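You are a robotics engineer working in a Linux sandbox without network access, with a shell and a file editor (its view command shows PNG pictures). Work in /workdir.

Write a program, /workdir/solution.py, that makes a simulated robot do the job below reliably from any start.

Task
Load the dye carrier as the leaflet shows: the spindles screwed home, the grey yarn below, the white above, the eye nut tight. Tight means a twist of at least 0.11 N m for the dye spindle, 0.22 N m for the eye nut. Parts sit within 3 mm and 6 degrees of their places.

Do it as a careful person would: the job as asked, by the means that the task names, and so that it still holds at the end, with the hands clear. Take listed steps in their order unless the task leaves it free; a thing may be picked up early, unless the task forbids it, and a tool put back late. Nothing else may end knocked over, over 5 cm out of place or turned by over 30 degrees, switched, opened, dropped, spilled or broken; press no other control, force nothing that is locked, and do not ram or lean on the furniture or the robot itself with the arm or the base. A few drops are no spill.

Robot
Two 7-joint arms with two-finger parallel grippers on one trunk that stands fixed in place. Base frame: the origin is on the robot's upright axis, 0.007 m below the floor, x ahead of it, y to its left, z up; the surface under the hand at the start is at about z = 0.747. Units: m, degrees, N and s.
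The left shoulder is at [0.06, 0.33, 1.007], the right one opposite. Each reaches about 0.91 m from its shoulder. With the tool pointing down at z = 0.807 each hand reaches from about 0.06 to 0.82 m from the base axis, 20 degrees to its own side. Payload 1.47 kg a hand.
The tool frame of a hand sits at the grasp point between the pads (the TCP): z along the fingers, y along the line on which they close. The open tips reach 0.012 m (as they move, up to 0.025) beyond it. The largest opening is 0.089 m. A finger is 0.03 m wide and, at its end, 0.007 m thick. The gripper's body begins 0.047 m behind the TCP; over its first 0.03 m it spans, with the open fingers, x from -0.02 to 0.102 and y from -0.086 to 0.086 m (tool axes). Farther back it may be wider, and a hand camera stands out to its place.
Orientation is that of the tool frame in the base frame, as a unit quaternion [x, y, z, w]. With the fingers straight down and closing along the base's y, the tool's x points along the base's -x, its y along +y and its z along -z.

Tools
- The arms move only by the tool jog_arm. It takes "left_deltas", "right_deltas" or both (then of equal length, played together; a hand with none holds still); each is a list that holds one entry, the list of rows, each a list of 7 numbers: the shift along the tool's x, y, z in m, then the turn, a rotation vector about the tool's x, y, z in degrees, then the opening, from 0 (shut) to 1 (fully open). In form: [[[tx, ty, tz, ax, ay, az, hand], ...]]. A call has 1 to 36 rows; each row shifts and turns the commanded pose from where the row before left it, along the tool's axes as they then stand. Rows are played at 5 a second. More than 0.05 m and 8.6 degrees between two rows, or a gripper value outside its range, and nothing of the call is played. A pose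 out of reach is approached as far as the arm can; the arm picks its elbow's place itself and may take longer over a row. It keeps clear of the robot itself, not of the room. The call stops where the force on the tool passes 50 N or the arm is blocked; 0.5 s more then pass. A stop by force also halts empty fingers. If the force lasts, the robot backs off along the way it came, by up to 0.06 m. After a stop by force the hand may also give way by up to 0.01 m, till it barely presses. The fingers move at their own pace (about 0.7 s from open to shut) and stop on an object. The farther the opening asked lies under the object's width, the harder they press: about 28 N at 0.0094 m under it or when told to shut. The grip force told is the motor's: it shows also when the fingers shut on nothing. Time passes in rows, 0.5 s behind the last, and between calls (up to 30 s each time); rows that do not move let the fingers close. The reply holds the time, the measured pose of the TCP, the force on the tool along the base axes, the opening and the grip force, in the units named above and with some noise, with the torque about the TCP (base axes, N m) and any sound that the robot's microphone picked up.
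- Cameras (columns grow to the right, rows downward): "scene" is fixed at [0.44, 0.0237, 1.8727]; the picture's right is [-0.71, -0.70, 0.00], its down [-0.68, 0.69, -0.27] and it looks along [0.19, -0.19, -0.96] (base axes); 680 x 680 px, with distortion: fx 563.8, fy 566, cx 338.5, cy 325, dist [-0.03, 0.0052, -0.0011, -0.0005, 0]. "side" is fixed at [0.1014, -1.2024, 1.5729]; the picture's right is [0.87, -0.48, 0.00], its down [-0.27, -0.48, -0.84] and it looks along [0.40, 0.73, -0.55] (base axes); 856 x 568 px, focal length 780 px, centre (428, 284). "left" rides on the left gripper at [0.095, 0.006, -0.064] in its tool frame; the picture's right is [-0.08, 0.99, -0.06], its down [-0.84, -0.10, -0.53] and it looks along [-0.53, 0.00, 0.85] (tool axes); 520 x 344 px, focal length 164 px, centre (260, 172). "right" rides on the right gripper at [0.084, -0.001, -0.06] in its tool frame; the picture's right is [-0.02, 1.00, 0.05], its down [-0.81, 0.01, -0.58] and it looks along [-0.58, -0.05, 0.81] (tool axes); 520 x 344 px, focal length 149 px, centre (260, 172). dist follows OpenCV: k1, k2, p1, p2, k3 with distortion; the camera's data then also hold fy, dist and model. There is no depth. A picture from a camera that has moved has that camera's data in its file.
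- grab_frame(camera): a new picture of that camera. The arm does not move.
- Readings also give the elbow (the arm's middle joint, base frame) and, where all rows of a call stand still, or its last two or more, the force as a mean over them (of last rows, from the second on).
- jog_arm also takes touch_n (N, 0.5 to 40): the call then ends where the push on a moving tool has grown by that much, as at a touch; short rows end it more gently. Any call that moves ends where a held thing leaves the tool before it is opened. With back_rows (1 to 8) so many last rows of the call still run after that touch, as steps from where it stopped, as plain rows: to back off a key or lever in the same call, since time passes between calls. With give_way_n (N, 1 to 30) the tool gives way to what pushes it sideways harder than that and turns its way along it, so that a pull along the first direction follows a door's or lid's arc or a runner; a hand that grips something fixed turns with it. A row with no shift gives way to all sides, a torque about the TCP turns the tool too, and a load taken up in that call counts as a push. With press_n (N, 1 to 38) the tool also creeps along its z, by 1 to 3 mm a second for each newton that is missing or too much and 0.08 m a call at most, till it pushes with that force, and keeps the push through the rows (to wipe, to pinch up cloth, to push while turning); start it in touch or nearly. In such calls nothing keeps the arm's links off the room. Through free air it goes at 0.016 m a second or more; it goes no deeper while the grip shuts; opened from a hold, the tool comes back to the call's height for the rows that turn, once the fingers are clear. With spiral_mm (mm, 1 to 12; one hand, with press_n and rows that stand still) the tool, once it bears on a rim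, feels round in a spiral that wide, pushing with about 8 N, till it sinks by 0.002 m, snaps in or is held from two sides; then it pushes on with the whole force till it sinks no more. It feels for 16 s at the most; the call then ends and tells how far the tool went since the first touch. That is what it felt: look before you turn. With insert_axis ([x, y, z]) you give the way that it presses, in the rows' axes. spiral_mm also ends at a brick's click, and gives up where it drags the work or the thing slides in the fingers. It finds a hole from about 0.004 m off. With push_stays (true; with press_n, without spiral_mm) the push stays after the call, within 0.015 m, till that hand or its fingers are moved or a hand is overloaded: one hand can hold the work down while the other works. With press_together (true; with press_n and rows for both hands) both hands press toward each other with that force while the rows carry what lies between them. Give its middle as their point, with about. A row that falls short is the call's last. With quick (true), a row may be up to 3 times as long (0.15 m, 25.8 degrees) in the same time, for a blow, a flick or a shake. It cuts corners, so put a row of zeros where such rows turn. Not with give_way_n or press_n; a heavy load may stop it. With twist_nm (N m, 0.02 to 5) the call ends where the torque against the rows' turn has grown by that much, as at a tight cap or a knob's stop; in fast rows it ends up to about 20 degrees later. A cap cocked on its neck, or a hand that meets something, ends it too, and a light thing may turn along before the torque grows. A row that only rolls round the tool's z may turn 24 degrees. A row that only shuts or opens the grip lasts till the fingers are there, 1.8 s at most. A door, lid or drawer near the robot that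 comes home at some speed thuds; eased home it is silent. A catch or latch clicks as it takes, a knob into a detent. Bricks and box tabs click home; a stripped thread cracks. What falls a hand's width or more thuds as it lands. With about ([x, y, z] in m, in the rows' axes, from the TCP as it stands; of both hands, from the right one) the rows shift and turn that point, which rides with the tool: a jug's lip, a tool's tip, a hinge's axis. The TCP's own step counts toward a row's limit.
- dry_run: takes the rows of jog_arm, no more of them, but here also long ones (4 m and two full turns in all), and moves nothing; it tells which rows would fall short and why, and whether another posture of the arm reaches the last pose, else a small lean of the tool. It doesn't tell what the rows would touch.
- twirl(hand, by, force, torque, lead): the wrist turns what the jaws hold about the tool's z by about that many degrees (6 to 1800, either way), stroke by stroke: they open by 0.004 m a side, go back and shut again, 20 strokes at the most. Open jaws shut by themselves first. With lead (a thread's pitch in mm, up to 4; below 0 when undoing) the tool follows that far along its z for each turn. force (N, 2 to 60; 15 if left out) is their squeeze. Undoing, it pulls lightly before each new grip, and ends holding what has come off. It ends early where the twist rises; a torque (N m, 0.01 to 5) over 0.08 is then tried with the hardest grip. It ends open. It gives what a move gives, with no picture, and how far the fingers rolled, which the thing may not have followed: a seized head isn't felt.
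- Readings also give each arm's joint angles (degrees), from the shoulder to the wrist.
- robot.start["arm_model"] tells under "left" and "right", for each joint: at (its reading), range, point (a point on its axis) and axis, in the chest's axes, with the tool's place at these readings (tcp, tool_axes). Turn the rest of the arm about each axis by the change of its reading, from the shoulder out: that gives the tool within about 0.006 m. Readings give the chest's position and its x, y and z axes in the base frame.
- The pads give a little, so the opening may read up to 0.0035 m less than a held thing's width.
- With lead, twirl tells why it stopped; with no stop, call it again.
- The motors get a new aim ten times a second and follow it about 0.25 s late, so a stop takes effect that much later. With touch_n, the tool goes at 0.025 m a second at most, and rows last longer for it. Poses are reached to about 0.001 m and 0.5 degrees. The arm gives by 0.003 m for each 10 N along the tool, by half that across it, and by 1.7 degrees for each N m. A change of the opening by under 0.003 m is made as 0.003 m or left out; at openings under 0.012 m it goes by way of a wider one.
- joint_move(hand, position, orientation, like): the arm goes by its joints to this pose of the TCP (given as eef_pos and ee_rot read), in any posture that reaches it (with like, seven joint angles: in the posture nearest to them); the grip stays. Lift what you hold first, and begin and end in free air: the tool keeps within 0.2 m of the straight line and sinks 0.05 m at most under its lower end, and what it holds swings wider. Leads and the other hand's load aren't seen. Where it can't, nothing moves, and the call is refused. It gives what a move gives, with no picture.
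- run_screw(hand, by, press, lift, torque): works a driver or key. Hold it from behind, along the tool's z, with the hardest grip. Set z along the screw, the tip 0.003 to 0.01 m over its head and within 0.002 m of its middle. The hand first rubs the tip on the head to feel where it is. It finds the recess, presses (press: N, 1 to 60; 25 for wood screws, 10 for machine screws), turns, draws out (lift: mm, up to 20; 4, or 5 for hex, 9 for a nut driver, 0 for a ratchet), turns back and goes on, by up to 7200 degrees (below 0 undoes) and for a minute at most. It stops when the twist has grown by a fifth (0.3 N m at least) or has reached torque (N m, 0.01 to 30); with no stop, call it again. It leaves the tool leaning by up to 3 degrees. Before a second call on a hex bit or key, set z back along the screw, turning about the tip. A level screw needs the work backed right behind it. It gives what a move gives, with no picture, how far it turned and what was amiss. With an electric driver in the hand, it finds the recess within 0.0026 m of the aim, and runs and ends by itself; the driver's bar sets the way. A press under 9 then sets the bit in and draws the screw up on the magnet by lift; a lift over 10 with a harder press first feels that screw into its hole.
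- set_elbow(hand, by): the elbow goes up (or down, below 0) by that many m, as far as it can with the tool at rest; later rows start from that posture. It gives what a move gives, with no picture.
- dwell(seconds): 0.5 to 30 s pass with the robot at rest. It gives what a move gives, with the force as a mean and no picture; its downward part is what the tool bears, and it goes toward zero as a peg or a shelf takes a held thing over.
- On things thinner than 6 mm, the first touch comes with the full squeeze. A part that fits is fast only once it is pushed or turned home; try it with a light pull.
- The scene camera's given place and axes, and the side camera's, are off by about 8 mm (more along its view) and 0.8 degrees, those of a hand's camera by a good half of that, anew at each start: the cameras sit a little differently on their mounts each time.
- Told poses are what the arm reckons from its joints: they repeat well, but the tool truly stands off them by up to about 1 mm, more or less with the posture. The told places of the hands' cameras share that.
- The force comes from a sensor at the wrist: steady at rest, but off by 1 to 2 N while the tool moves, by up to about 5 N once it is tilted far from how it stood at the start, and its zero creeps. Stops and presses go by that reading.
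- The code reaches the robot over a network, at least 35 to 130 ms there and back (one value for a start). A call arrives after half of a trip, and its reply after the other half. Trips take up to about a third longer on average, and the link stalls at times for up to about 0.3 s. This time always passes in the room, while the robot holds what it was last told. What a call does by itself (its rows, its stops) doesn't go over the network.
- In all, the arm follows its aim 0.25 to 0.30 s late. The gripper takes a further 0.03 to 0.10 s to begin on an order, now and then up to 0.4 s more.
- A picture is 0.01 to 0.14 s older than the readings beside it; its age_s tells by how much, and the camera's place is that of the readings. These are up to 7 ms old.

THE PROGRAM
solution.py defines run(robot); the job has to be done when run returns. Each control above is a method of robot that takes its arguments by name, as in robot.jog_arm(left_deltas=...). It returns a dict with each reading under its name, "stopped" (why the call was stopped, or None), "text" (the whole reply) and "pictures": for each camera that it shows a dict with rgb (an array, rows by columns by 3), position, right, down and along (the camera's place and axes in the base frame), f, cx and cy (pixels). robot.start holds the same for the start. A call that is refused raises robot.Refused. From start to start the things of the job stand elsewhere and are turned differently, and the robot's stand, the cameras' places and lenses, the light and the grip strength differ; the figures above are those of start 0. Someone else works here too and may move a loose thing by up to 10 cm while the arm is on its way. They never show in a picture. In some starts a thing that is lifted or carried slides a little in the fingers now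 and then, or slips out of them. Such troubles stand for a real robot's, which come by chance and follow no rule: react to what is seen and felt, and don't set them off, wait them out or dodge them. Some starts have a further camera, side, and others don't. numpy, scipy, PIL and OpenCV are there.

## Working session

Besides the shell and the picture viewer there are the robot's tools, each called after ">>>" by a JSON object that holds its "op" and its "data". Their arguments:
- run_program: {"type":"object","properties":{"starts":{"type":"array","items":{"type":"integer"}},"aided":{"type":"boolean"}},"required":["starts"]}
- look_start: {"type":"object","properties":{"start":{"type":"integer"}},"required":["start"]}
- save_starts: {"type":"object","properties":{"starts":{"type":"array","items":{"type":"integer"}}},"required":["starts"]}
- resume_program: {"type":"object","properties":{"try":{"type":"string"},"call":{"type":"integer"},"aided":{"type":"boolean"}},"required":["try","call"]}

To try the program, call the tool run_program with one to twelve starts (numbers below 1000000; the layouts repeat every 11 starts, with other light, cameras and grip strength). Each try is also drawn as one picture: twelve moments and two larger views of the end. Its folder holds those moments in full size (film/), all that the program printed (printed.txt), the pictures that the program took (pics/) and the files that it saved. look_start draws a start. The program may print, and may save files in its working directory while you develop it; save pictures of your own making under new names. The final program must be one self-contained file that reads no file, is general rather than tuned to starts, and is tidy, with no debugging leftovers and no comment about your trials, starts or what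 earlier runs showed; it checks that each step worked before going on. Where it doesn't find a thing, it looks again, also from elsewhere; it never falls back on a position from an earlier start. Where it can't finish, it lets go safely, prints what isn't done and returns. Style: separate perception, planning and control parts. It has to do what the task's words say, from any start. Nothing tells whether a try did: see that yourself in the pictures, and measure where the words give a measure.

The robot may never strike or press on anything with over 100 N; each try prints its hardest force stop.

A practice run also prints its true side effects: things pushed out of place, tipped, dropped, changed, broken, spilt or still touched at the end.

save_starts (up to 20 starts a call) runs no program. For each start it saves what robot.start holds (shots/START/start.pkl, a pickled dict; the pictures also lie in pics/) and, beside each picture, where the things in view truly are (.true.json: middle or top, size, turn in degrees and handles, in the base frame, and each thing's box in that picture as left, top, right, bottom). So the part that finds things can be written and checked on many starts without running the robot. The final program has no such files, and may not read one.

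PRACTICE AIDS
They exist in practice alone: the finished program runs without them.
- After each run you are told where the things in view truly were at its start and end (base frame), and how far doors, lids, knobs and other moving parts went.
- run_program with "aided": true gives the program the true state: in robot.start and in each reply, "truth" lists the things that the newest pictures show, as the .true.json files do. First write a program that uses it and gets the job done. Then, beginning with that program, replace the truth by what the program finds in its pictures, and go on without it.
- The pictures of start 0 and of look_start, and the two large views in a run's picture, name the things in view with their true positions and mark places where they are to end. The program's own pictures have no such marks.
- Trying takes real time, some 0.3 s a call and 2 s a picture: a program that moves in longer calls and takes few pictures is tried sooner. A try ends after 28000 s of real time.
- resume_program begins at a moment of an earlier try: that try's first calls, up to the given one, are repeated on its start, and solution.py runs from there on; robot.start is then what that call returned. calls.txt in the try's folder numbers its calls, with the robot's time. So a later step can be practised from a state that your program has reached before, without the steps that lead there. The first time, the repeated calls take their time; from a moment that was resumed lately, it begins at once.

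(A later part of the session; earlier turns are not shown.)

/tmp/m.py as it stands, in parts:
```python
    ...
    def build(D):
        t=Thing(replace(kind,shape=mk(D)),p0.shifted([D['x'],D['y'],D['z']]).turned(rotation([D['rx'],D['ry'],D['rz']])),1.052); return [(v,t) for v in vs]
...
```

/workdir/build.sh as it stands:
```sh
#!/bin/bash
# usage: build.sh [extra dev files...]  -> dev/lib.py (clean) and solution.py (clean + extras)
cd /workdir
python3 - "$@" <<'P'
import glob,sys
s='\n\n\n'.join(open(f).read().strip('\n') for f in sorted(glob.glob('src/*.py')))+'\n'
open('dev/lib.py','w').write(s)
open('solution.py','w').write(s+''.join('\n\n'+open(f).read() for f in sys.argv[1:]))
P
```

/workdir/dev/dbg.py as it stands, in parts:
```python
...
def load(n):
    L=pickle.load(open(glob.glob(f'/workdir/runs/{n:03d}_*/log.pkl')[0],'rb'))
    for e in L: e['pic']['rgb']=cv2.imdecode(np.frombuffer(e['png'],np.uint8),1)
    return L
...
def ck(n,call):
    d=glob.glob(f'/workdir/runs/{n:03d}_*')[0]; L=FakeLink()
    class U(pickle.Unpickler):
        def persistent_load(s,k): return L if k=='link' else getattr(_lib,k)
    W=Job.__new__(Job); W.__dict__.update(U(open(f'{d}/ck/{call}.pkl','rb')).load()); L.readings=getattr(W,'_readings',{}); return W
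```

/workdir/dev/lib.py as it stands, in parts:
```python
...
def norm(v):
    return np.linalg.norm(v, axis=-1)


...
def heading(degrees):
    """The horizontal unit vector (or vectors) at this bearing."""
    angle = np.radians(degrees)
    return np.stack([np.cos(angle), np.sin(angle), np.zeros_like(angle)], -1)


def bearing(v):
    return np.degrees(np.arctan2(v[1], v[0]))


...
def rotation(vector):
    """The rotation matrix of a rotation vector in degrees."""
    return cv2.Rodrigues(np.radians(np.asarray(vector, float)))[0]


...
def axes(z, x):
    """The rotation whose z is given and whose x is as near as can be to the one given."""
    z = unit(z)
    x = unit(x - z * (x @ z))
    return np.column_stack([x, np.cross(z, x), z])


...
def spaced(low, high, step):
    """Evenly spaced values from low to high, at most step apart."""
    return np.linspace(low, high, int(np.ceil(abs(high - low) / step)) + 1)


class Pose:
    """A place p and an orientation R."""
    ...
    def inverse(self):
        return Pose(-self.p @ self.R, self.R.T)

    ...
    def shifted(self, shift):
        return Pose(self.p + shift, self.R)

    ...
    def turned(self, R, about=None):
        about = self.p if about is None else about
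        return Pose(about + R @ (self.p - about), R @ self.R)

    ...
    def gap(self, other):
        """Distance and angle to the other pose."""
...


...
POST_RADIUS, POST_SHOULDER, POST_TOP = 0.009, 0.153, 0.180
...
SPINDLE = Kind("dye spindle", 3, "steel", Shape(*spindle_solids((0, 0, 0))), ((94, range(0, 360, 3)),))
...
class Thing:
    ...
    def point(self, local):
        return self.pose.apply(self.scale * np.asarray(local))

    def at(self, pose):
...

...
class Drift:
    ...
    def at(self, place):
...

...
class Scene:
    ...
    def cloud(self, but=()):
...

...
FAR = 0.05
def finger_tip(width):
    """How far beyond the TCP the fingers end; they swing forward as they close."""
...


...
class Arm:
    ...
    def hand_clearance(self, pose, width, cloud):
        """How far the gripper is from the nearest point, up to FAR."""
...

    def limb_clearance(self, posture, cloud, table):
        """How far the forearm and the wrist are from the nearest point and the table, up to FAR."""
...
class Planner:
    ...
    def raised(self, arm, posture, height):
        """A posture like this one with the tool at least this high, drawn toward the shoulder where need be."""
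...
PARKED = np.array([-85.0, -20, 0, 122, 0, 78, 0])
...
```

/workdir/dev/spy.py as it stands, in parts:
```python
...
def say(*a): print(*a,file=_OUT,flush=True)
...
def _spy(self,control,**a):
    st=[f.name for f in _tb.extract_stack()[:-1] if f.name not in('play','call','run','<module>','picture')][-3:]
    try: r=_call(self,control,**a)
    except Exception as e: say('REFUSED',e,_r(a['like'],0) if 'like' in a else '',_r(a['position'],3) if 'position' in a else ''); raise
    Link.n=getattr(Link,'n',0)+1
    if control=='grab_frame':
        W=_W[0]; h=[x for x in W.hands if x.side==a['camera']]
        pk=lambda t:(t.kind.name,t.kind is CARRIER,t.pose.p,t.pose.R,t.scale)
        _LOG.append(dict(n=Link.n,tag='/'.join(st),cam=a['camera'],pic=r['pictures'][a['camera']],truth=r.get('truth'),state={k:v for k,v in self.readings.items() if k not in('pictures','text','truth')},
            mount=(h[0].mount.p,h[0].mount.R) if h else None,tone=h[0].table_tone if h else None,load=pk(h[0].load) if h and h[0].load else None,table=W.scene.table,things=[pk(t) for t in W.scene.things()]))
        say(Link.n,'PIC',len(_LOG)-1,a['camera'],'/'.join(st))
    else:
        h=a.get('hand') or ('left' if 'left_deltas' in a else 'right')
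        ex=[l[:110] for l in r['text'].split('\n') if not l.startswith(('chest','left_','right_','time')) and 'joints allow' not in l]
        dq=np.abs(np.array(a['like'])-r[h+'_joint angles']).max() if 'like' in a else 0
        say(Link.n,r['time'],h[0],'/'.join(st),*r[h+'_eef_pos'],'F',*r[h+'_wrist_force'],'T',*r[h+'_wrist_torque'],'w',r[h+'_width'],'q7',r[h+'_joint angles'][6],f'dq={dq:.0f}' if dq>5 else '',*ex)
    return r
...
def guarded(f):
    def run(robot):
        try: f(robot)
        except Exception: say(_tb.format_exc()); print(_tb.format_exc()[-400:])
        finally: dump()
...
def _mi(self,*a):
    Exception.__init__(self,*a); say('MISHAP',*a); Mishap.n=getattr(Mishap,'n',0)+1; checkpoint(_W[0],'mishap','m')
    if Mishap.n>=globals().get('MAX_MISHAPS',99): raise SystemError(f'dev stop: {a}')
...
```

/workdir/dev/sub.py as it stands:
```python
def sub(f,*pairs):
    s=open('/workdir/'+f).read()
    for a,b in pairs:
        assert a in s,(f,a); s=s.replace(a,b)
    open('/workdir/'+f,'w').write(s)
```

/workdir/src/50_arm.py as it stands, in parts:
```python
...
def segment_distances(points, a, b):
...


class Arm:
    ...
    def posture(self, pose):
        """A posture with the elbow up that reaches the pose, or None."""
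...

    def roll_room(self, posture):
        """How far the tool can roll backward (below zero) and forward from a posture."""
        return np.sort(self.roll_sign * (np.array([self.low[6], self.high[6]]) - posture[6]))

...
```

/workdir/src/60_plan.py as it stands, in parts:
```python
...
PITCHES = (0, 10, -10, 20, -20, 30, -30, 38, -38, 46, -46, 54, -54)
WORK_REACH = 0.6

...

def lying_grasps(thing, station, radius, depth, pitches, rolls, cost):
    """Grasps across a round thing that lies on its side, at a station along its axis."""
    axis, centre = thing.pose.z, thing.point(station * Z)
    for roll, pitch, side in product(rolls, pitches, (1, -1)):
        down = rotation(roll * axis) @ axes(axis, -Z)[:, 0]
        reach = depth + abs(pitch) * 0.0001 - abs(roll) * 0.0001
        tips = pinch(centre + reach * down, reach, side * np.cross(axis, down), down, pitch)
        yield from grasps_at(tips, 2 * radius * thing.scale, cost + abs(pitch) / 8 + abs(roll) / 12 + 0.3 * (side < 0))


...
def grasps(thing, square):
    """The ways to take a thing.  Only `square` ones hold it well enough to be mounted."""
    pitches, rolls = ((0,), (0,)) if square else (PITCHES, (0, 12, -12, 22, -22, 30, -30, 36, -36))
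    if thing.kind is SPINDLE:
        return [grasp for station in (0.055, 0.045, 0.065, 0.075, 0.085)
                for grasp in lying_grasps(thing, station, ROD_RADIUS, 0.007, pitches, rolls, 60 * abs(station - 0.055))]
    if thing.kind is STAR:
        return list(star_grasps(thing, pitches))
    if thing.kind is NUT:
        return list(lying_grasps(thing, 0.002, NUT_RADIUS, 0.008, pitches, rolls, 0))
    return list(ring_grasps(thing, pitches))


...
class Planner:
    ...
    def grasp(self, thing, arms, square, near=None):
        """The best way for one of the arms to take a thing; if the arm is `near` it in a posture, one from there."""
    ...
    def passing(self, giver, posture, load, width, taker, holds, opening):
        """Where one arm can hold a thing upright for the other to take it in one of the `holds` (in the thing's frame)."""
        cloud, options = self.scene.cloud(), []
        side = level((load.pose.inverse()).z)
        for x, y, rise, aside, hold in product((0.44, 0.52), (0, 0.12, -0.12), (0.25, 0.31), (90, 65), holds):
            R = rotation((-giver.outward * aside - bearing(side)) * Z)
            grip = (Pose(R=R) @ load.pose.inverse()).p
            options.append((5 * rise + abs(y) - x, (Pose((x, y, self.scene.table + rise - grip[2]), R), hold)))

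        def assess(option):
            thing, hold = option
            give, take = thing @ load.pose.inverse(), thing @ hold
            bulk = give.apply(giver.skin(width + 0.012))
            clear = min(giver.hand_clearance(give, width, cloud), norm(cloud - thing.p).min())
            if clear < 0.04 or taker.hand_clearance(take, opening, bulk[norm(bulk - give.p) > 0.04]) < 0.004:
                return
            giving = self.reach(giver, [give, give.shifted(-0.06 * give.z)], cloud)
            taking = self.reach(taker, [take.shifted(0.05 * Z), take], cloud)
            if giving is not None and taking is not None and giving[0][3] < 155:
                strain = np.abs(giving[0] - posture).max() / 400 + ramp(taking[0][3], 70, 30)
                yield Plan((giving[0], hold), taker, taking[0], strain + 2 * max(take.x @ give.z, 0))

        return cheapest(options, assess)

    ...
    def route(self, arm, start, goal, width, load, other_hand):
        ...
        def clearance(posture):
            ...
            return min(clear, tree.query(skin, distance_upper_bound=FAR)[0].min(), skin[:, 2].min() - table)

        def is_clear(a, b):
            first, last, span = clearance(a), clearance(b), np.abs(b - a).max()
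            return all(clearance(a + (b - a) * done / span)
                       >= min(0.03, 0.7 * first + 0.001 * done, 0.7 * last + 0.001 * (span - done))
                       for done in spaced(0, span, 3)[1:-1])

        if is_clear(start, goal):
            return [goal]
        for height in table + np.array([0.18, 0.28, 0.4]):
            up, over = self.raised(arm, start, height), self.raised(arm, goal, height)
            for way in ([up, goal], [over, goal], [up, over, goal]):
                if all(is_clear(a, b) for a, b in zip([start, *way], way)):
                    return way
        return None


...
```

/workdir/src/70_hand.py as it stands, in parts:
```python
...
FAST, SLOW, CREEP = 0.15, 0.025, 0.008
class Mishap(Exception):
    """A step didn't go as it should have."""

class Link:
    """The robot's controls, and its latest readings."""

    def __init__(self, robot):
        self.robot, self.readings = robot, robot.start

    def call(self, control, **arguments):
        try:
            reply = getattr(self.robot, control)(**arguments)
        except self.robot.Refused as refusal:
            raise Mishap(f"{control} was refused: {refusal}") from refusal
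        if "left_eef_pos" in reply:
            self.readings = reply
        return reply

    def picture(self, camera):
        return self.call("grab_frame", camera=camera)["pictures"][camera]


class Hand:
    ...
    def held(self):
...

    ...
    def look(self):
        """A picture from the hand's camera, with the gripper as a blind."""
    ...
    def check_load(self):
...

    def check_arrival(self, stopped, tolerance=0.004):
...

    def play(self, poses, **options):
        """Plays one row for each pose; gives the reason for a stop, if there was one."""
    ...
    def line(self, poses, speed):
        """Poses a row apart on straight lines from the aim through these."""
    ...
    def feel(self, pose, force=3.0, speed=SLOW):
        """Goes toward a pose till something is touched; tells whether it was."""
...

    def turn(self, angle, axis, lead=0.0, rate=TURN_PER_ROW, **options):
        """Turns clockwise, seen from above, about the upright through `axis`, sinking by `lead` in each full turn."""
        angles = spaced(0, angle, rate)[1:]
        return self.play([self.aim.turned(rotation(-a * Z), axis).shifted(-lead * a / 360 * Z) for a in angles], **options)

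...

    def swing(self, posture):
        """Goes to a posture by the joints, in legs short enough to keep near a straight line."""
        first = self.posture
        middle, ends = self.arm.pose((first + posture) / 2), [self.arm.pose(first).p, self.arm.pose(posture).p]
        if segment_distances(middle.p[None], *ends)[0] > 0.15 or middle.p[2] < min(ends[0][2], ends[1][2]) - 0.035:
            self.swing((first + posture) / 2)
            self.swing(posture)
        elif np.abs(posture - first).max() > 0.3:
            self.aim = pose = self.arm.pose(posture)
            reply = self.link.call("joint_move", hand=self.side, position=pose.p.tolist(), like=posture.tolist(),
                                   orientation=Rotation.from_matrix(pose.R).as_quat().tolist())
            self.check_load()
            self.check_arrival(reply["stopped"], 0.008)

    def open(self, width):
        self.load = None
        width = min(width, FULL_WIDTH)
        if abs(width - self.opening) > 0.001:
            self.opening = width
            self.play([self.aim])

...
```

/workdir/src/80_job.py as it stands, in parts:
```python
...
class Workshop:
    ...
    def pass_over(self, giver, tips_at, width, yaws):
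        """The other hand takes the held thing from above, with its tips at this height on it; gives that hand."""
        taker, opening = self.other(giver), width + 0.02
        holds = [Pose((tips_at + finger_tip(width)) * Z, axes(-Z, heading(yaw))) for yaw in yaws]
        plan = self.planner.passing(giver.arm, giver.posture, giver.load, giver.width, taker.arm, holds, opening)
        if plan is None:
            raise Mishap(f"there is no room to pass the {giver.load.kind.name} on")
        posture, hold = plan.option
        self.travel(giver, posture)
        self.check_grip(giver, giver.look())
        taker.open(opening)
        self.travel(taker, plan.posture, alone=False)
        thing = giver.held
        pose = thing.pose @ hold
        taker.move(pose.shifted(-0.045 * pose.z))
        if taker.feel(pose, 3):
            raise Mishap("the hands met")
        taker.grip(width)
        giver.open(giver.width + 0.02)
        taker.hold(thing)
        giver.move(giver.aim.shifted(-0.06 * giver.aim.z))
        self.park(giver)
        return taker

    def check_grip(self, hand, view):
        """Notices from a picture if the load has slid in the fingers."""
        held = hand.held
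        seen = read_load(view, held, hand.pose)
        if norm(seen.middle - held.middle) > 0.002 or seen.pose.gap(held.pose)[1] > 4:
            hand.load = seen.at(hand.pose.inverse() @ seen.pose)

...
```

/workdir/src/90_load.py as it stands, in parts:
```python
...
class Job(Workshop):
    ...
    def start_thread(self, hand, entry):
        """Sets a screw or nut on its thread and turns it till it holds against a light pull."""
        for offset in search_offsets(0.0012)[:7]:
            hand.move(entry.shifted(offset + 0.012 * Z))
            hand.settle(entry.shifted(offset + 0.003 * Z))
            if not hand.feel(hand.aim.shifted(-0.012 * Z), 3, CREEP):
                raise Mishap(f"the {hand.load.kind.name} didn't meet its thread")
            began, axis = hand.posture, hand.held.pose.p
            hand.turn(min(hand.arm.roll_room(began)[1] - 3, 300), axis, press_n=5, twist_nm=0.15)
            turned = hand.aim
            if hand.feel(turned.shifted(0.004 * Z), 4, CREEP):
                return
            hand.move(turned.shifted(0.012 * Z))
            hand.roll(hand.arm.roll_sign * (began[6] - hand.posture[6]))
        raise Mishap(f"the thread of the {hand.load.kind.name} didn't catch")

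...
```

```bash
cd /workdir && python3 - <<'E'
exec(open('/workdir/dev/sub.py').read())
s=open('src/70_hand.py').read()
a=s.index('    def swing(self, posture):'); b=s.index('    def open(self, width):')
s=s[:a]+'''    def joint_move(self, posture):
        """Goes to a posture in one leg; tells whether the robot agreed to."""
        pose = self.arm.pose(posture)
        try:
            reply = self.link.call("joint_move", hand=self.side, position=pose.p.tolist(), like=posture.tolist(),
                                   orientation=Rotation.from_matrix(pose.R).as_quat().tolist())
        except Refusal:
            return False
        self.aim = pose
        self.check_load()
        self.check_arrival(reply["stopped"], 0.008)
        return True

    def swing(self, posture, splits=4):
        """Goes to a posture by the joints, in legs short enough for the robot to accept."""
        first = self.posture
        if np.abs(posture - first).max() < 0.3 or self.arm.keeps_near_line(first, posture) and self.joint_move(posture):
            return
        if splits:
            self.swing((first + posture) / 2, splits - 1)
            self.swing(posture, splits - 1)
        elif self.feel(self.arm.pose(posture), 8):
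            raise Mishap(f"the {self.side} hand met something on its way")

'''+s[b:]
open('src/70_hand.py','w').write(s)
sub('src/70_hand.py',('''class Link:''','''class Refusal(Mishap):
    """The robot refused a call, and nothing moved."""


class Link:'''),('raise Mishap(f"{control} was refused','raise Refusal(f"{control} was refused'))
sub('src/50_arm.py',('''    def roll_room(''','''    def keeps_near_line(self, first, last):
        """Whether the tool neither strays nor sags much when the joints go evenly from one posture to another."""
        a, middle, b = (self.pose(posture).p for posture in (first, (first + last) / 2, last))
        return segment_distances(middle[None], a, b)[0] < 0.15 and middle[2] > min(a[2], b[2]) - 0.035

    def roll_room('''))
sub('dev/spy.py',("say('MISHAP',*a);","\n    if isinstance(self,Refusal): return\n    say('MISHAP',*a);"))
E
cat > go <<'E'
#!/bin/bash
# go "python options" : dev build
cd /workdir; echo "$1" > /tmp/o.py; ./build.sh dev/spy.py /tmp/o.py && python3 -m py_compile solution.py
E
chmod +x go; ./go 'MAX_MISHAPS=1; RESUME=("017_start4",44)'
```

```text
(no output)
```

>>> {"op": "resume_program", "data": {"try": "017_start4", "call": 44, "aided": true}}

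```text
start 4: the program ran to its end; ended at 116 s after 23 calls; force stops 0; side effects: dc spindle2 is still touched; picture: runs/019_start4/film.png
truly, at the start (base frame, m): carrier base middle [0.511, -0.063, 0.834], turned -97.0 degrees; grey trial package middle [0.724, 0.553, 0.77], turned -179.0 degrees; white trial package middle [0.35, -0.134, 0.77], turned -162.0 degrees; package spacer middle [0.521, -0.246, 0.753], turned 72.0 degrees; sealing cone middle [0.736, 0.429, 0.755], turned 51.0 degrees; grey trial package middle [0.356, -0.335, 0.77], turned 34.0 degrees; white trial package middle [0.557, 0.352, 0.77], turned -71.0 degrees; package spacer middle [0.542, 0.517, 0.753], turned 59.0 degrees; sealing cone middle [0.608, -0.218, 0.755], turned 108.0 degrees; grey trial package middle [0.728, 0.308, 0.77], turned 70.0 degrees; white trial package middle [0.723, -0.043, 0.77], turned 58.0 degrees; package spacer middle [0.721, -0.182, 0.753], turned -165.0 degrees; sealing cone middle [0.817, 0.068, 0.755], turned 18.0 degrees; star plate middle [0.714, -0.341, 0.765], turned -91.0 degrees; thick washer middle [0.887, 0.245, 0.752], turned 103.0 degrees; dye spindle middle [0.565, 0.118, 0.76], turned -77.0 degrees
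truly, at the end (base frame, m): carrier base middle [0.511, -0.063, 0.834], turned -97.0 degrees; grey trial package middle [0.724, 0.553, 0.77], turned -179.0 degrees; white trial package middle [0.35, -0.134, 0.77], turned -162.0 degrees; package spacer middle [0.521, -0.246, 0.753], turned 72.0 degrees; sealing cone middle [0.736, 0.429, 0.755], turned 51.0 degrees; grey trial package middle [0.356, -0.335, 0.77], turned 34.0 degrees; white trial package middle [0.557, 0.352, 0.77], turned -71.0 degrees; package spacer middle [0.542, 0.517, 0.753], turned 59.0 degrees; sealing cone middle [0.608, -0.218, 0.755], turned 108.0 degrees; grey trial package middle [0.728, 0.308, 0.77], turned 70.0 degrees; white trial package middle [0.723, -0.043, 0.77], turned 58.0 degrees; package spacer middle [0.721, -0.182, 0.753], turned -165.0 degrees; sealing cone middle [0.817, 0.068, 0.755], turned 18.0 degrees; star plate middle [0.714, -0.341, 0.765], turned -91.0 degrees; thick washer middle [0.887, 0.245, 0.752], turned 103.0 degrees; dye spindle middle [0.565, 0.118, 0.76], turned -77.0 degrees
6, in travel
    raise Mishap(f"the {hand.side} arm has no clear way")
          ~~~~~~^^^^^^^^^^^^^^^^^^^^^^^^^^^^^^^^^^^^^^^^^
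  File "solution.py", line 2254, in _mi
    if Mishap.n>=globals().get('MAX_MISHAPS',99): raise SystemError(f'dev stop: {a}')
                                                  ^^^^^^^^^^^^^^^^^^^^^^^^^^^^^^^^^^^
SystemError: dev stop: ('the right arm has no clear way',)
```

```bash
cd /workdir && ./t | grep -v "^  File\|^    \|Traceback" | tail -n +8 | cut -c1-220
```

```text
52 95.3 r fetch/pick/move 0.5196 0.2001 0.8548 F -0.3 0.5 -1.6 T -0.07 -0.04 0.0 w 0.0149 q7 -82.6 
REFUSED joint_move was refused: it found no way there; nothing moved [30.0, 12.0, 5.0, 128.0, 142.0, 56.0, 22.0] [0.512, 0.103, 0.999]
REFUSED joint_move was refused: it found no way there; nothing moved [39.0, 34.0, 3.0, 89.0, 72.0, 64.0, -30.0] [0.43, 0.237, 0.957]
53 97.5 r swing/swing/joint_move 0.4459 0.2271 0.8904 F -0.4 -1.0 -1.4 T 0.14 -0.05 -0.09 w 0.0149 q7 -55.1 
54 99.1 r swing/swing/joint_move 0.4296 0.2361 0.9568 F 0.2 -0.9 -1.9 T 0.13 0.04 -0.04 w 0.0149 q7 -30.0 
55 101.8 r swing/swing/joint_move 0.5121 0.1032 0.9985 F 0.5 0.5 -3.2 T 0.27 -0.12 0.04 w 0.0149 q7 21.4 
56 PIC 1 right start_spindle/pass_over/look
   LOAD dye spindle d [-1.1, 0.0, 1.7] rot [0.0, 0.7, -0.0] sc=0.75
57 103.2 l start_spindle/pass_over/open 0.0937 0.7051 1.0576 F 0.3 0.2 0.2 T -0.03 0.04 0.0 w 0.0355 q7 0.8 
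58 106.1 l swing/swing/joint_move 0.4449 0.5559 1.1133 F -0.1 0.0 0.0 T 0.0 -0.03 0.0 w 0.0355 q7 0.1 
59 108.1 l swing/swing/joint_move 0.5196 0.1205 1.1484 F 0.1 0.1 0.3 T -0.02 0.01 0.0 w 0.0355 q7 -0.1 
60 109.8 l travel/swing/joint_move 0.5204 0.1202 1.1222 F 0.2 0.2 -0.1 T -0.03 0.03 -0.01 w 0.0355 q7 -0.1 
61 110.7 l start_spindle/pass_over/move 0.5215 0.1228 1.1175 F 0.0 -0.1 0.2 T 0.0 0.0 0.0 w 0.0355 q7 -0.6 
62 113.1 l start_spindle/pass_over/feel 0.5211 0.1221 1.073 F 0.1 0.0 0.3 T 0.0 0.01 0.0 w 0.0355 q7 -0.6 
63 114.3 l start_spindle/pass_over/grip 0.5212 0.1221 1.0732 F 0.0 -0.2 0.6 T -0.11 0.04 -0.02 w 0.0151 q7 -0.7 
64 115.4 r start_spindle/pass_over/open 0.5123 0.1037 0.9986 F 0.9 0.6 -2.1 T 0.29 -0.13 0.08 w 0.0353 q7 21.5 
65 116.4 r start_spindle/pass_over/move 0.4864 0.0491 0.9985 F 1.0 0.2 -2.1 T 0.29 -0.12 0.11 w 0.0353 q7 23.1 
MISHAP the right arm has no clear way
CHECKPOINT 65 mishap
SystemError: dev stop: ('the right arm has no clear way',)
```

```bash
cd /workdir && cat > /tmp/a.py <<'E'
exec(open('/workdir/dev/dbg.py').read())
W=ck(19,'65m'); l,r=W.hands; P=W.planner; arm=r.arm
c=W.scene.cloud(); ob=l.bulk; T=W.scene.table
def show(a,b):
  for s in np.linspace(0,1,13):
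    q=a+(b-a)*s; p=arm.pose(q); print(np.round(q),p.p,np.round([arm.hand_clearance(p,r.width,c),arm.hand_clearance(p,r.width,ob),arm.limb_clearance(q,c,T),arm.limb_clearance(q,ob,T)],3))
show(r.posture,PARKED)
for h in (.28,.4):
    up=P.raised(arm,r.posture,T+h); print(up,arm.pose(up).p)
show(r.posture,up); show(up,PARKED)
E
python3 /tmp/a.py
```

```text
[ 24.   4.   6. 139. 138.  60.  23.] [0.4874 0.0487 0.998 ] [0.036 0.046 0.05  0.05 ]
[ 14.   2.   6. 138. 127.  62.  21.] [ 0.5218 -0.0061  1.0179] [-0.004  0.05   0.05   0.05 ]
[  5.  -0.   5. 136. 115.  63.  19.] [ 0.5466 -0.0679  1.0319] [0.05 0.05 0.05 0.05]
[ -4.  -2.   5. 135. 104.  65.  17.] [ 0.5612 -0.1357  1.04  ] [0.05 0.05 0.05 0.05]
[-13.  -4.   4. 133.  92.  66.  15.] [ 0.565  -0.2084  1.0429] [0.05 0.05 0.05 0.05]
[-22.  -6.   4. 132.  81.  68.  13.] [ 0.5568 -0.285   1.0415] [0.05 0.05 0.05 0.05]
[-31.  -8.   3. 131.  69.  69.  12.] [ 0.5352 -0.3639  1.0375] [0.05 0.05 0.05 0.05]
[-40. -10.   3. 129.  58.  71.  10.] [ 0.499  -0.4429  1.0324] [0.05 0.05 0.05 0.05]
[-49. -12.   2. 128.  46.  72.   8.] [ 0.447  -0.5189  1.0282] [0.05 0.05 0.05 0.05]
[-58. -14.   2. 126.  35.  74.   6.] [ 0.3788 -0.5879  1.0269] [0.05 0.05 0.05 0.05]
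[-67. -16.   1. 125.  23.  75.   4.] [ 0.2952 -0.645   1.0304] [0.05 0.05 0.05 0.05]
[-76. -18.   1. 123.  12.  77.   2.] [ 0.1985 -0.6855  1.0404] [0.05 0.05 0.05 0.05]
[-85. -20.   0. 122.   0.  78.   0.] [ 0.0931 -0.7048  1.058 ] [0.05 0.05 0.05 0.05]
[ 24.0221  -0.3577   6.2333 138.431  137.0692  56.594   27.0402] [0.4874 0.0487 1.029 ]
[ 25.9447 -12.0673   6.3489 131.3968 127.982   43.335   44.424 ] [0.4874 0.0487 1.149 ]
[ 24.   4.   6. 139. 138.  60.  23.] [0.4874 0.0487 0.998 ] [0.036 0.046 0.05  0.05 ]
[ 24.   3.   6. 139. 138.  59.  25.] [0.4882 0.0503 1.0096] [0.036 0.046 0.05  0.05 ]
[ 24.   1.   6. 138. 137.  57.  27.] [0.4889 0.0515 1.0214] [0.036 0.04  0.05  0.05 ]
[ 24.  -0.   6. 137. 136.  56.  28.] [0.4895 0.0525 1.0333] [0.039 0.034 0.05  0.05 ]
[ 24.  -1.   6. 137. 135.  55.  30.] [0.4899 0.0532 1.0454] [0.039 0.028 0.05  0.05 ]
[ 25.  -3.   6. 136. 134.  53.  32.] [0.4902 0.0537 1.0577] [0.041 0.023 0.05  0.05 ]
[ 25.  -4.   6. 135. 133.  52.  34.] [0.4903 0.0539 1.0702] [0.047 0.014 0.05  0.05 ]
[ 25.  -5.   6. 135. 132.  50.  36.] [0.4903 0.0537 1.0828] [0.05  0.011 0.05  0.05 ]
[ 25.  -7.   6. 134. 131.  49.  37.] [0.4901 0.0533 1.0957] [ 0.05 -0.    0.05  0.05]
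[ 25.  -8.   6. 133. 131.  48.  39.] [0.4897 0.0526 1.1087] [ 0.05  -0.004  0.05   0.05 ]
[ 26.  -9.   6. 133. 130.  46.  41.] [0.4891 0.0516 1.122 ] [ 0.05  -0.003  0.05   0.05 ]
[ 26. -11.   6. 132. 129.  45.  43.] [0.4884 0.0503 1.1354] [ 0.05  -0.003  0.05   0.05 ]
[ 26. -12.   6. 131. 128.  43.  44.] [0.4874 0.0487 1.149 ] [ 0.05  -0.003  0.05   0.05 ]
[ 26. -12.   6. 131. 128.  43.  44.] [0.4874 0.0487 1.149 ] [ 0.05  -0.003  0.05   0.05 ]
[ 17. -13.   6. 131. 117.  46.  41.] [ 0.5271 -0.0134  1.1548] [0.05  0.035 0.05  0.05 ]
[  7. -13.   5. 130. 107.  49.  37.] [ 0.5561 -0.0815  1.1552] [0.05 0.05 0.05 0.05]
[ -2. -14.   5. 129.  96.  52.  33.] [ 0.5738 -0.1546  1.1504] [0.05 0.05 0.05 0.05]
[-11. -15.   4. 128.  85.  55.  30.] [ 0.5793 -0.2318  1.1411] [0.05 0.05 0.05 0.05]
[-20. -15.   4. 127.  75.  58.  26.] [ 0.5713 -0.3118  1.1282] [0.05 0.05 0.05 0.05]
[-30. -16.   3. 127.  64.  61.  22.] [ 0.5485 -0.3926  1.113 ] [0.05 0.05 0.05 0.05]
[-39. -17.   3. 126.  53.  64.  19.] [ 0.5097 -0.4718  1.0968] [0.05 0.05 0.05 0.05]
[-48. -17.   2. 125.  43.  66.  15.] [ 0.4543 -0.5456  1.0814] [0.05 0.05 0.05 0.05]
[-57. -18.   2. 124.  32.  69.  11.] [ 0.3825 -0.6101  1.0683] [0.05 0.05 0.05 0.05]
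[-67. -19.   1. 124.  21.  72.   7.] [ 0.2961 -0.6609  1.0591] [0.05 0.05 0.05 0.05]
[-76. -19.   1. 123.  11.  75.   4.] [ 0.1981 -0.6936  1.0553] [0.05 0.05 0.05 0.05]
[-85. -20.   0. 122.   0.  78.   0.] [ 0.0931 -0.7048  1.058 ] [0.05 0.05 0.05 0.05]
```

```bash
cd /workdir && python3 - <<'E'
exec(open('/workdir/dev/sub.py').read())
sub('src/60_plan.py',('''        for x, y, rise, aside, hold in product((0.44, 0.52), (0, 0.12, -0.12), (0.25, 0.31), (90, 65), holds):
            R = rotation((-giver.outward * aside - bearing(side)) * Z)
            grip = (Pose(R=R) @ load.pose.inverse()).p
            options.append((5 * rise + abs(y) - x, (Pose((x, y, self.scene.table + rise - grip[2]), R), hold)))
''','''        height = self.scene.base.point(POST_TOP * Z)[2] + 0.16
        for x, y, aside, hold in product((0.42, 0.48), (0.04, 0.12), (90, 70), holds):
            R = rotation((-giver.outward * aside - bearing(side)) * Z)
            grip = (Pose(R=R) @ load.pose.inverse()).p
            options.append((0, (Pose((x, y * taker.outward, height - grip[2]), R), hold)))
'''),
('''        if is_clear(start, goal):
            return [goal]
        for height in table + np.array([0.18, 0.28, 0.4]):
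            up, over = self.raised(arm, start, height), self.raised(arm, goal, height)
            for way in ([up, goal], [over, goal], [up, over, goal]):
                if all(is_clear(a, b) for a, b in zip([start, *way], way)):
                    return way
        return None
''','''        def ways():
            yield [goal]
            for height in table + np.array([0.18, 0.28, 0.4]):
                up, over = self.raised(arm, start, height), self.raised(arm, goal, height)
                yield from ([up, goal], [over, goal], [up, over, goal])
            for out, back in np.random.default_rng(0).normal(0, 12, (60, 2, 7)):
                yield [*np.clip([start + out, goal + back], arm.low, arm.high), goal]

        return next((way for way in ways() if all(map(is_clear, [start, *way], way))), None)
'''),
('''            first, last, span = clearance(a), clearance(b), np.abs(b - a).max()
''','''            first, last = clearance(a) if a is start else FAR, clearance(b) if b is goal else FAR
            span = max(np.abs(b - a).max(), 1)
'''),
("for done in spaced(0, span, 3)[1:-1])","for done in spaced(0, span, 3)[1:-1 if b is goal else None])"))
E
cat > /tmp/a.py <<'E'
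exec(open('/workdir/dev/dbg.py').read())
W=ck(17,44); L=load(17); e=L[12]; W.link.readings=e['state']
l,r=W.hands
sp=min([t for t in W.scene.loose if t.kind is SPINDLE],key=lambda t:norm(t.middle-(.53,.19,.76)))
for g_,t_ in((r,l),(l,r)):
  plan=W.planner.grasp(sp,[g_.arm],True); g=plan.option
  load_=sp.at(g.pose.inverse()@sp.pose)
  for ld in(load_,load_.at(load_.pose.turned(rotation(180*Z),np.zeros(3)))):
    across=bearing(ld.pose.inverse().y); width=.015
    holds=[Pose((.142-.04+finger_tip(width))*Z,axes(-Z,heading(y))) for y in (across,across+180)]
    t=time.time();p=W.planner.passing(g_.arm,plan.posture,ld,width,t_.arm,holds,.035)
    if p is None: print(None); continue
    q=p.option[0]; print(np.round(q),g_.arm.pose(q).p,g_.arm.pose(q).z,np.round(p.posture),t_.arm.pose(p.posture).x,p.cost,time.time()-t)
E
python3 /tmp/a.py;  ./go 'MAX_MISHAPS=1; RESUME=("017_start4",44)'
```

```text
[ 30.  12.   5. 128. 143.  56.  22.] [0.5124 0.1037 0.999 ] [ 0.4227  0.9063 -0.0001] [25.  7. -0. 83. -0. 90. -0.] [ 0.9063 -0.4226  0.    ] 1.1899655878159594 0.2694282531738281
None
[  8.   5.   3. 139.  99.  83.  35.] [0.44  0.018 0.999] [-0. -1.  0.] [41.  6. -0. 84. -0. 90. 41.] [ 1. -0.  0.] 1.0952149892991159 0.21442461013793945
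None
```

```bash
cd /workdir && python3 - <<'E'
exec(open('/workdir/dev/sub.py').read())
sub('src/60_plan.py',('''def lying_grasps(thing, station, radius, depth, pitches, rolls, cost):
    """Grasps across a round thing that lies on its side, at a station along its axis."""
    axis, centre = thing.pose.z, thing.point(station * Z)
    for roll, pitch, side in product(rolls, pitches, (1, -1)):
''','''def lying_grasps(thing, station, radius, depth, square, cost=0.0):
    """Grasps across a round thing that lies on its side, at a station along its axis.

    The square one has the camera toward the thing's foot, which leaves its top free for the other hand.
    """
    axis, centre = thing.pose.z, thing.point(station * Z)
    for roll, pitch, side in [(0, 0, 1)] if square else product(ROLLS, PITCHES, (1, -1)):
'''),
('''    pitches, rolls = ((0,), (0,)) if square else (PITCHES, (0, 12, -12, 22, -22, 30, -30, 36, -36))
''','''    pitches = (0,) if square else PITCHES
'''),("0.007, pitches, rolls, 60","0.007, square, 60"),("0.008, pitches, rolls, 0))","0.008, square))"),
("WORK_REACH = 0.6","ROLLS = (0, 12, -12, 22, -22, 30, -30, 36, -36)\nWORK_REACH = 0.6"))
E
./go 'MAX_MISHAPS=1; RESUME=("017_start4",44)'; python3 /tmp/a.py
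```

```text
[ 33. -19.  -2. 149. 129.  53.  36.] [0.4138 0.0231 1.0782] [ 0.342   0.9397 -0.    ] [ 39.   4.  -0.  73.  -0. 103.  19.] [ 0.9397 -0.342   0.    ] 0.30498172890310826 0.13925909996032715
None
[ 17.  -7.   2. 139. 103.  76.  46.] [ 0.42   -0.022   1.0782] [-0. -1.  0.] [ 39.   3.  -0.  73.  -0. 103.  39.] [ 1. -0.  0.] 0.26917529189627076 0.1390087604522705
None
```

>>> {"op": "resume_program", "data": {"try": "017_start4", "call": 44, "aided": true}}

```text
start 4: the program ran to its end; ended at 142 s after 33 calls; force stops 0; side effects: dc spindle2 is still touched; picture: runs/020_start4/film.png
truly, at the start (base frame, m): carrier base middle [0.511, -0.063, 0.834], turned -97.0 degrees; grey trial package middle [0.724, 0.553, 0.77], turned -179.0 degrees; white trial package middle [0.35, -0.134, 0.77], turned -162.0 degrees; package spacer middle [0.521, -0.246, 0.753], turned 72.0 degrees; sealing cone middle [0.736, 0.429, 0.755], turned 51.0 degrees; grey trial package middle [0.356, -0.335, 0.77], turned 34.0 degrees; white trial package middle [0.557, 0.352, 0.77], turned -71.0 degrees; package spacer middle [0.542, 0.517, 0.753], turned 59.0 degrees; sealing cone middle [0.608, -0.218, 0.755], turned 108.0 degrees; grey trial package middle [0.728, 0.308, 0.77], turned 70.0 degrees; white trial package middle [0.723, -0.043, 0.77], turned 58.0 degrees; package spacer middle [0.721, -0.182, 0.753], turned -165.0 degrees; sealing cone middle [0.817, 0.068, 0.755], turned 18.0 degrees; star plate middle [0.714, -0.341, 0.765], turned -91.0 degrees; thick washer middle [0.887, 0.245, 0.752], turned 103.0 degrees; dye spindle middle [0.565, 0.118, 0.76], turned -77.0 degrees
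truly, at the end (base frame, m): carrier base middle [0.511, -0.063, 0.834], turned -97.0 degrees; grey trial package middle [0.724, 0.553, 0.77], turned -179.0 degrees; white trial package middle [0.35, -0.134, 0.77], turned -162.0 degrees; package spacer middle [0.521, -0.246, 0.753], turned 72.0 degrees; sealing cone middle [0.736, 0.429, 0.755], turned 51.0 degrees; grey trial package middle [0.356, -0.335, 0.77], turned 34.0 degrees; white trial package middle [0.557, 0.352, 0.77], turned -71.0 degrees; package spacer middle [0.542, 0.517, 0.753], turned 59.0 degrees; sealing cone middle [0.608, -0.218, 0.755], turned 108.0 degrees; grey trial package middle [0.728, 0.308, 0.77], turned 70.0 degrees; white trial package middle [0.723, -0.043, 0.77], turned 58.0 degrees; package spacer middle [0.721, -0.182, 0.753], turned -165.0 degrees; sealing cone middle [0.817, 0.068, 0.755], turned 18.0 degrees; star plate middle [0.714, -0.341, 0.765], turned -91.0 degrees; thick washer middle [0.887, 0.245, 0.752], turned 103.0 degrees; dye spindle middle [0.565, 0.118, 0.76], turned -77.0 degrees
its aim"))
          ~~~~~~^^^^^^^^^^^^^^^^^^^^^^^^^^^^^^^^^^^^^^^^^^^^^^^^^^^^^^^^^^^^^^^^^^^^^^^^^^^^^^^^^^^^^^^^^^^^^^^^
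  File "solution.py", line 2261, in _mi
    if Mishap.n>=globals().get('MAX_MISHAPS',99): raise SystemError(f'dev stop: {a}')
                                                  ^^^^^^^^^^^^^^^^^^^^^^^^^^^^^^^^^^^
SystemError: dev stop: ('the left hand fell short of its aim',)
```

```bash
cd /workdir && cat > t <<'E'
#!/bin/bash
# t [run number] : print trace of a run (default last)
if [ -n "$1" ]; then d=$(ls -d /workdir/runs/$(printf %03d $1)_*); else d=$(ls -d /workdir/runs/*/ | tail -1); fi
if grep -q "^SystemError" $d/trace.txt; then sed '/^Traceback/,$d' $d/trace.txt; else cat $d/trace.txt; fi | cut -c1-220
E
./t | tail -n +12 | grep -v "/joint_move"
```

```text
56 PIC 1 right start_spindle/pass_over/look
   LOAD dye spindle d [-0.2, -0.0, 1.0] rot [-0.0, 1.2, 0.0] sc=0.59
57 101.5 l start_spindle/pass_over/open 0.0937 0.705 1.0577 F 0.1 0.2 0.1 T -0.04 0.01 0.0 w 0.0355 q7 0.8 
62 111.5 l start_spindle/pass_over/move 0.4197 0.0403 1.1969 F 0.0 0.0 0.4 T 0.01 0.0 0.0 w 0.0355 q7 -161.3 
63 113.9 l start_spindle/pass_over/feel 0.4195 0.04 1.1519 F 0.2 0.1 0.2 T -0.01 0.02 0.0 w 0.0355 q7 -160.9 
64 115.2 l start_spindle/pass_over/grip 0.4206 0.0423 1.152 F 1.6 3.3 0.3 T 0.27 -0.11 0.02 w 0.0149 q7 -160.7 
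65 116.2 r start_spindle/pass_over/open 0.4139 0.0226 1.0784 F 0.8 0.2 -2.0 T 0.28 -0.09 0.09 w 0.0353 q7 36.0 
66 117.2 r start_spindle/pass_over/move 0.3933 -0.0336 1.078 F 0.9 0.6 -1.8 T 0.26 -0.09 0.07 w 0.0353 q7 40.6 
70 PIC 2 left start_spindle/bring_over/look
   LOAD dye spindle d [0.3, -0.0, 0.1] rot [0.0, -0.3, 0.0] sc=0.66
   BASE True carrier base m=[0.5106, -0.0642, 0.8336] yaw=112.9 z=[0.0, 0.0, 1.0] s=0.9401 sc=0.89 moved [-0.0, -0.6, 0.0]
71 130.6 l start_spindle/start_thread/move 0.4876 -0.01 0.9121 F 0.3 -0.1 -0.2 T 0.01 0.03 0.0 w 0.0149 q7 160.4 
72 131.4 l start_thread/settle/move 0.4876 -0.0098 0.9028 F 0.0 0.1 0.2 T -0.01 0.01 0.0 w 0.0149 q7 160.3 
73 132.7 l start_spindle/start_thread/feel 0.4877 -0.0089 0.8995 F 0.0 0.7 0.2 T -0.02 0.02 0.01 w 0.0149 q7 160.3  stopped in row 3 (left hand): the force on the tool changed by as much as was asked; the commanded pose 
74 140.5 l start_spindle/start_thread/turn 0.4874 -0.0095 0.8981 F -4.1 2.8 4.1 T 0.0 0.05 0.02 w 0.0149 q7 -127.4 
75 141.7 l start_spindle/start_thread/feel 0.4875 -0.0095 0.8981 F -2.5 0.6 0.5 T -0.01 0.03 0.0 w 0.0149 q7 -127.4 
MISHAP the left hand fell short of its aim
CHECKPOINT 75 mishap
```

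```bash
cd /workdir && python3 - <<'E'
exec(open('/workdir/dev/sub.py').read())
sub('src/90_load.py',('''            turned = hand.aim
            if hand.feel(turned.shifted(0.004 * Z), 4, CREEP):
                return
''','''            turned = hand.aim
            if hand.is_held_fast():
                return
'''))
sub('src/70_hand.py',('''    def turn(self, angle''','''    def is_held_fast(self):
        """Whether the tool stays where it is under a light upward pull."""
        height = self.pose.p[2]
        self.play(self.line([self.aim.shifted(0.009 * Z)], CREEP), touch_n=8)
        return self.pose.p[2] < height + 0.002

    def turn(self, angle'''))
sub('src/80_job.py',('''        self.check_grip(giver, giver.look())
''','''        self.check_grip(giver, giver.look(), 0)
'''),('''    def check_grip(self, hand, view):
        """Notices from a picture if the load has slid in the fingers."""''','''    def check_grip(self, hand, view, doubt=0.002):
        """Notices from a picture if the load has slid in the fingers by more than the picture may be off."""'''),
("        if norm(seen.middle - held.middle) > 0.002 or seen.pose.gap(held.pose)[1] > 4:","        if norm(seen.skin - held.skin).max() > doubt:"))
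sub('dev/spy.py',("print(_tb.format_exc()[-400:])","print(_tb.format_exc()[-90:])"),("ex=[l[:110] for","ex=[l.replace('the force on the tool changed by as much as was asked; the commanded pose','TOUCH|').split('|')[0][:100] for"))
E
./go 'MAX_MISHAPS=1; RESUME=("017_start4",44)'
```

```text
(no output)
```

>>> {"op": "resume_program", "data": {"try": "017_start4", "call": 44, "aided": true}}

```text
start 4: the program ran to its end; ended at 804 s after 417 calls; force stops 0; side effects: none; picture: runs/021_start4/film.png
truly, at the start (base frame, m): carrier base middle [0.511, -0.063, 0.834], turned -97.0 degrees; grey trial package middle [0.724, 0.553, 0.77], turned -179.0 degrees; white trial package middle [0.35, -0.134, 0.77], turned -162.0 degrees; package spacer middle [0.521, -0.246, 0.753], turned 72.0 degrees; sealing cone middle [0.736, 0.429, 0.755], turned 51.0 degrees; grey trial package middle [0.356, -0.335, 0.77], turned 34.0 degrees; white trial package middle [0.557, 0.352, 0.77], turned -71.0 degrees; package spacer middle [0.542, 0.517, 0.753], turned 59.0 degrees; sealing cone middle [0.608, -0.218, 0.755], turned 108.0 degrees; grey trial package middle [0.728, 0.308, 0.77], turned 70.0 degrees; white trial package middle [0.723, -0.043, 0.77], turned 58.0 degrees; package spacer middle [0.721, -0.182, 0.753], turned -165.0 degrees; sealing cone middle [0.817, 0.068, 0.755], turned 18.0 degrees; star plate middle [0.714, -0.341, 0.765], turned -91.0 degrees; thick washer middle [0.887, 0.245, 0.752], turned 103.0 degrees; dye spindle middle [0.565, 0.118, 0.76], turned -77.0 degrees
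truly, at the end (base frame, m): carrier base middle [0.51, -0.063, 0.834], turned -97.0 degrees; grey trial package middle [0.474, -0.111, 0.807], turned 65.0 degrees; white trial package middle [0.35, -0.134, 0.77], turned -162.0 degrees; package spacer middle [0.487, -0.008, 0.833], turned 146.0 degrees; sealing cone middle [0.736, 0.429, 0.755], turned 51.0 degrees; grey trial package middle [0.569, -0.071, 0.807], turned 56.0 degrees; white trial package middle [0.487, -0.009, 0.859], turned -152.0 degrees; package spacer middle [0.568, -0.07, 0.833], turned 55.0 degrees; sealing cone middle [0.608, -0.218, 0.755], turned 108.0 degrees; grey trial package middle [0.487, -0.008, 0.807], turned 156.0 degrees; white trial package middle [0.723, -0.043, 0.77], turned 58.0 degrees; package spacer middle [0.475, -0.109, 0.833], turned 88.0 degrees; sealing cone middle [0.817, 0.068, 0.755], turned 18.0 degrees; star plate middle [0.714, -0.341, 0.765], turned -91.0 degrees; thick washer middle [0.887, 0.245, 0.752], turned 103.0 degrees; dye spindle middle [0.568, -0.071, 0.835], turned -71.0 degrees
^^^^^^^^^^^^^^^^^^^
SystemError: dev stop: ("the white package isn't down in its place",)
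```

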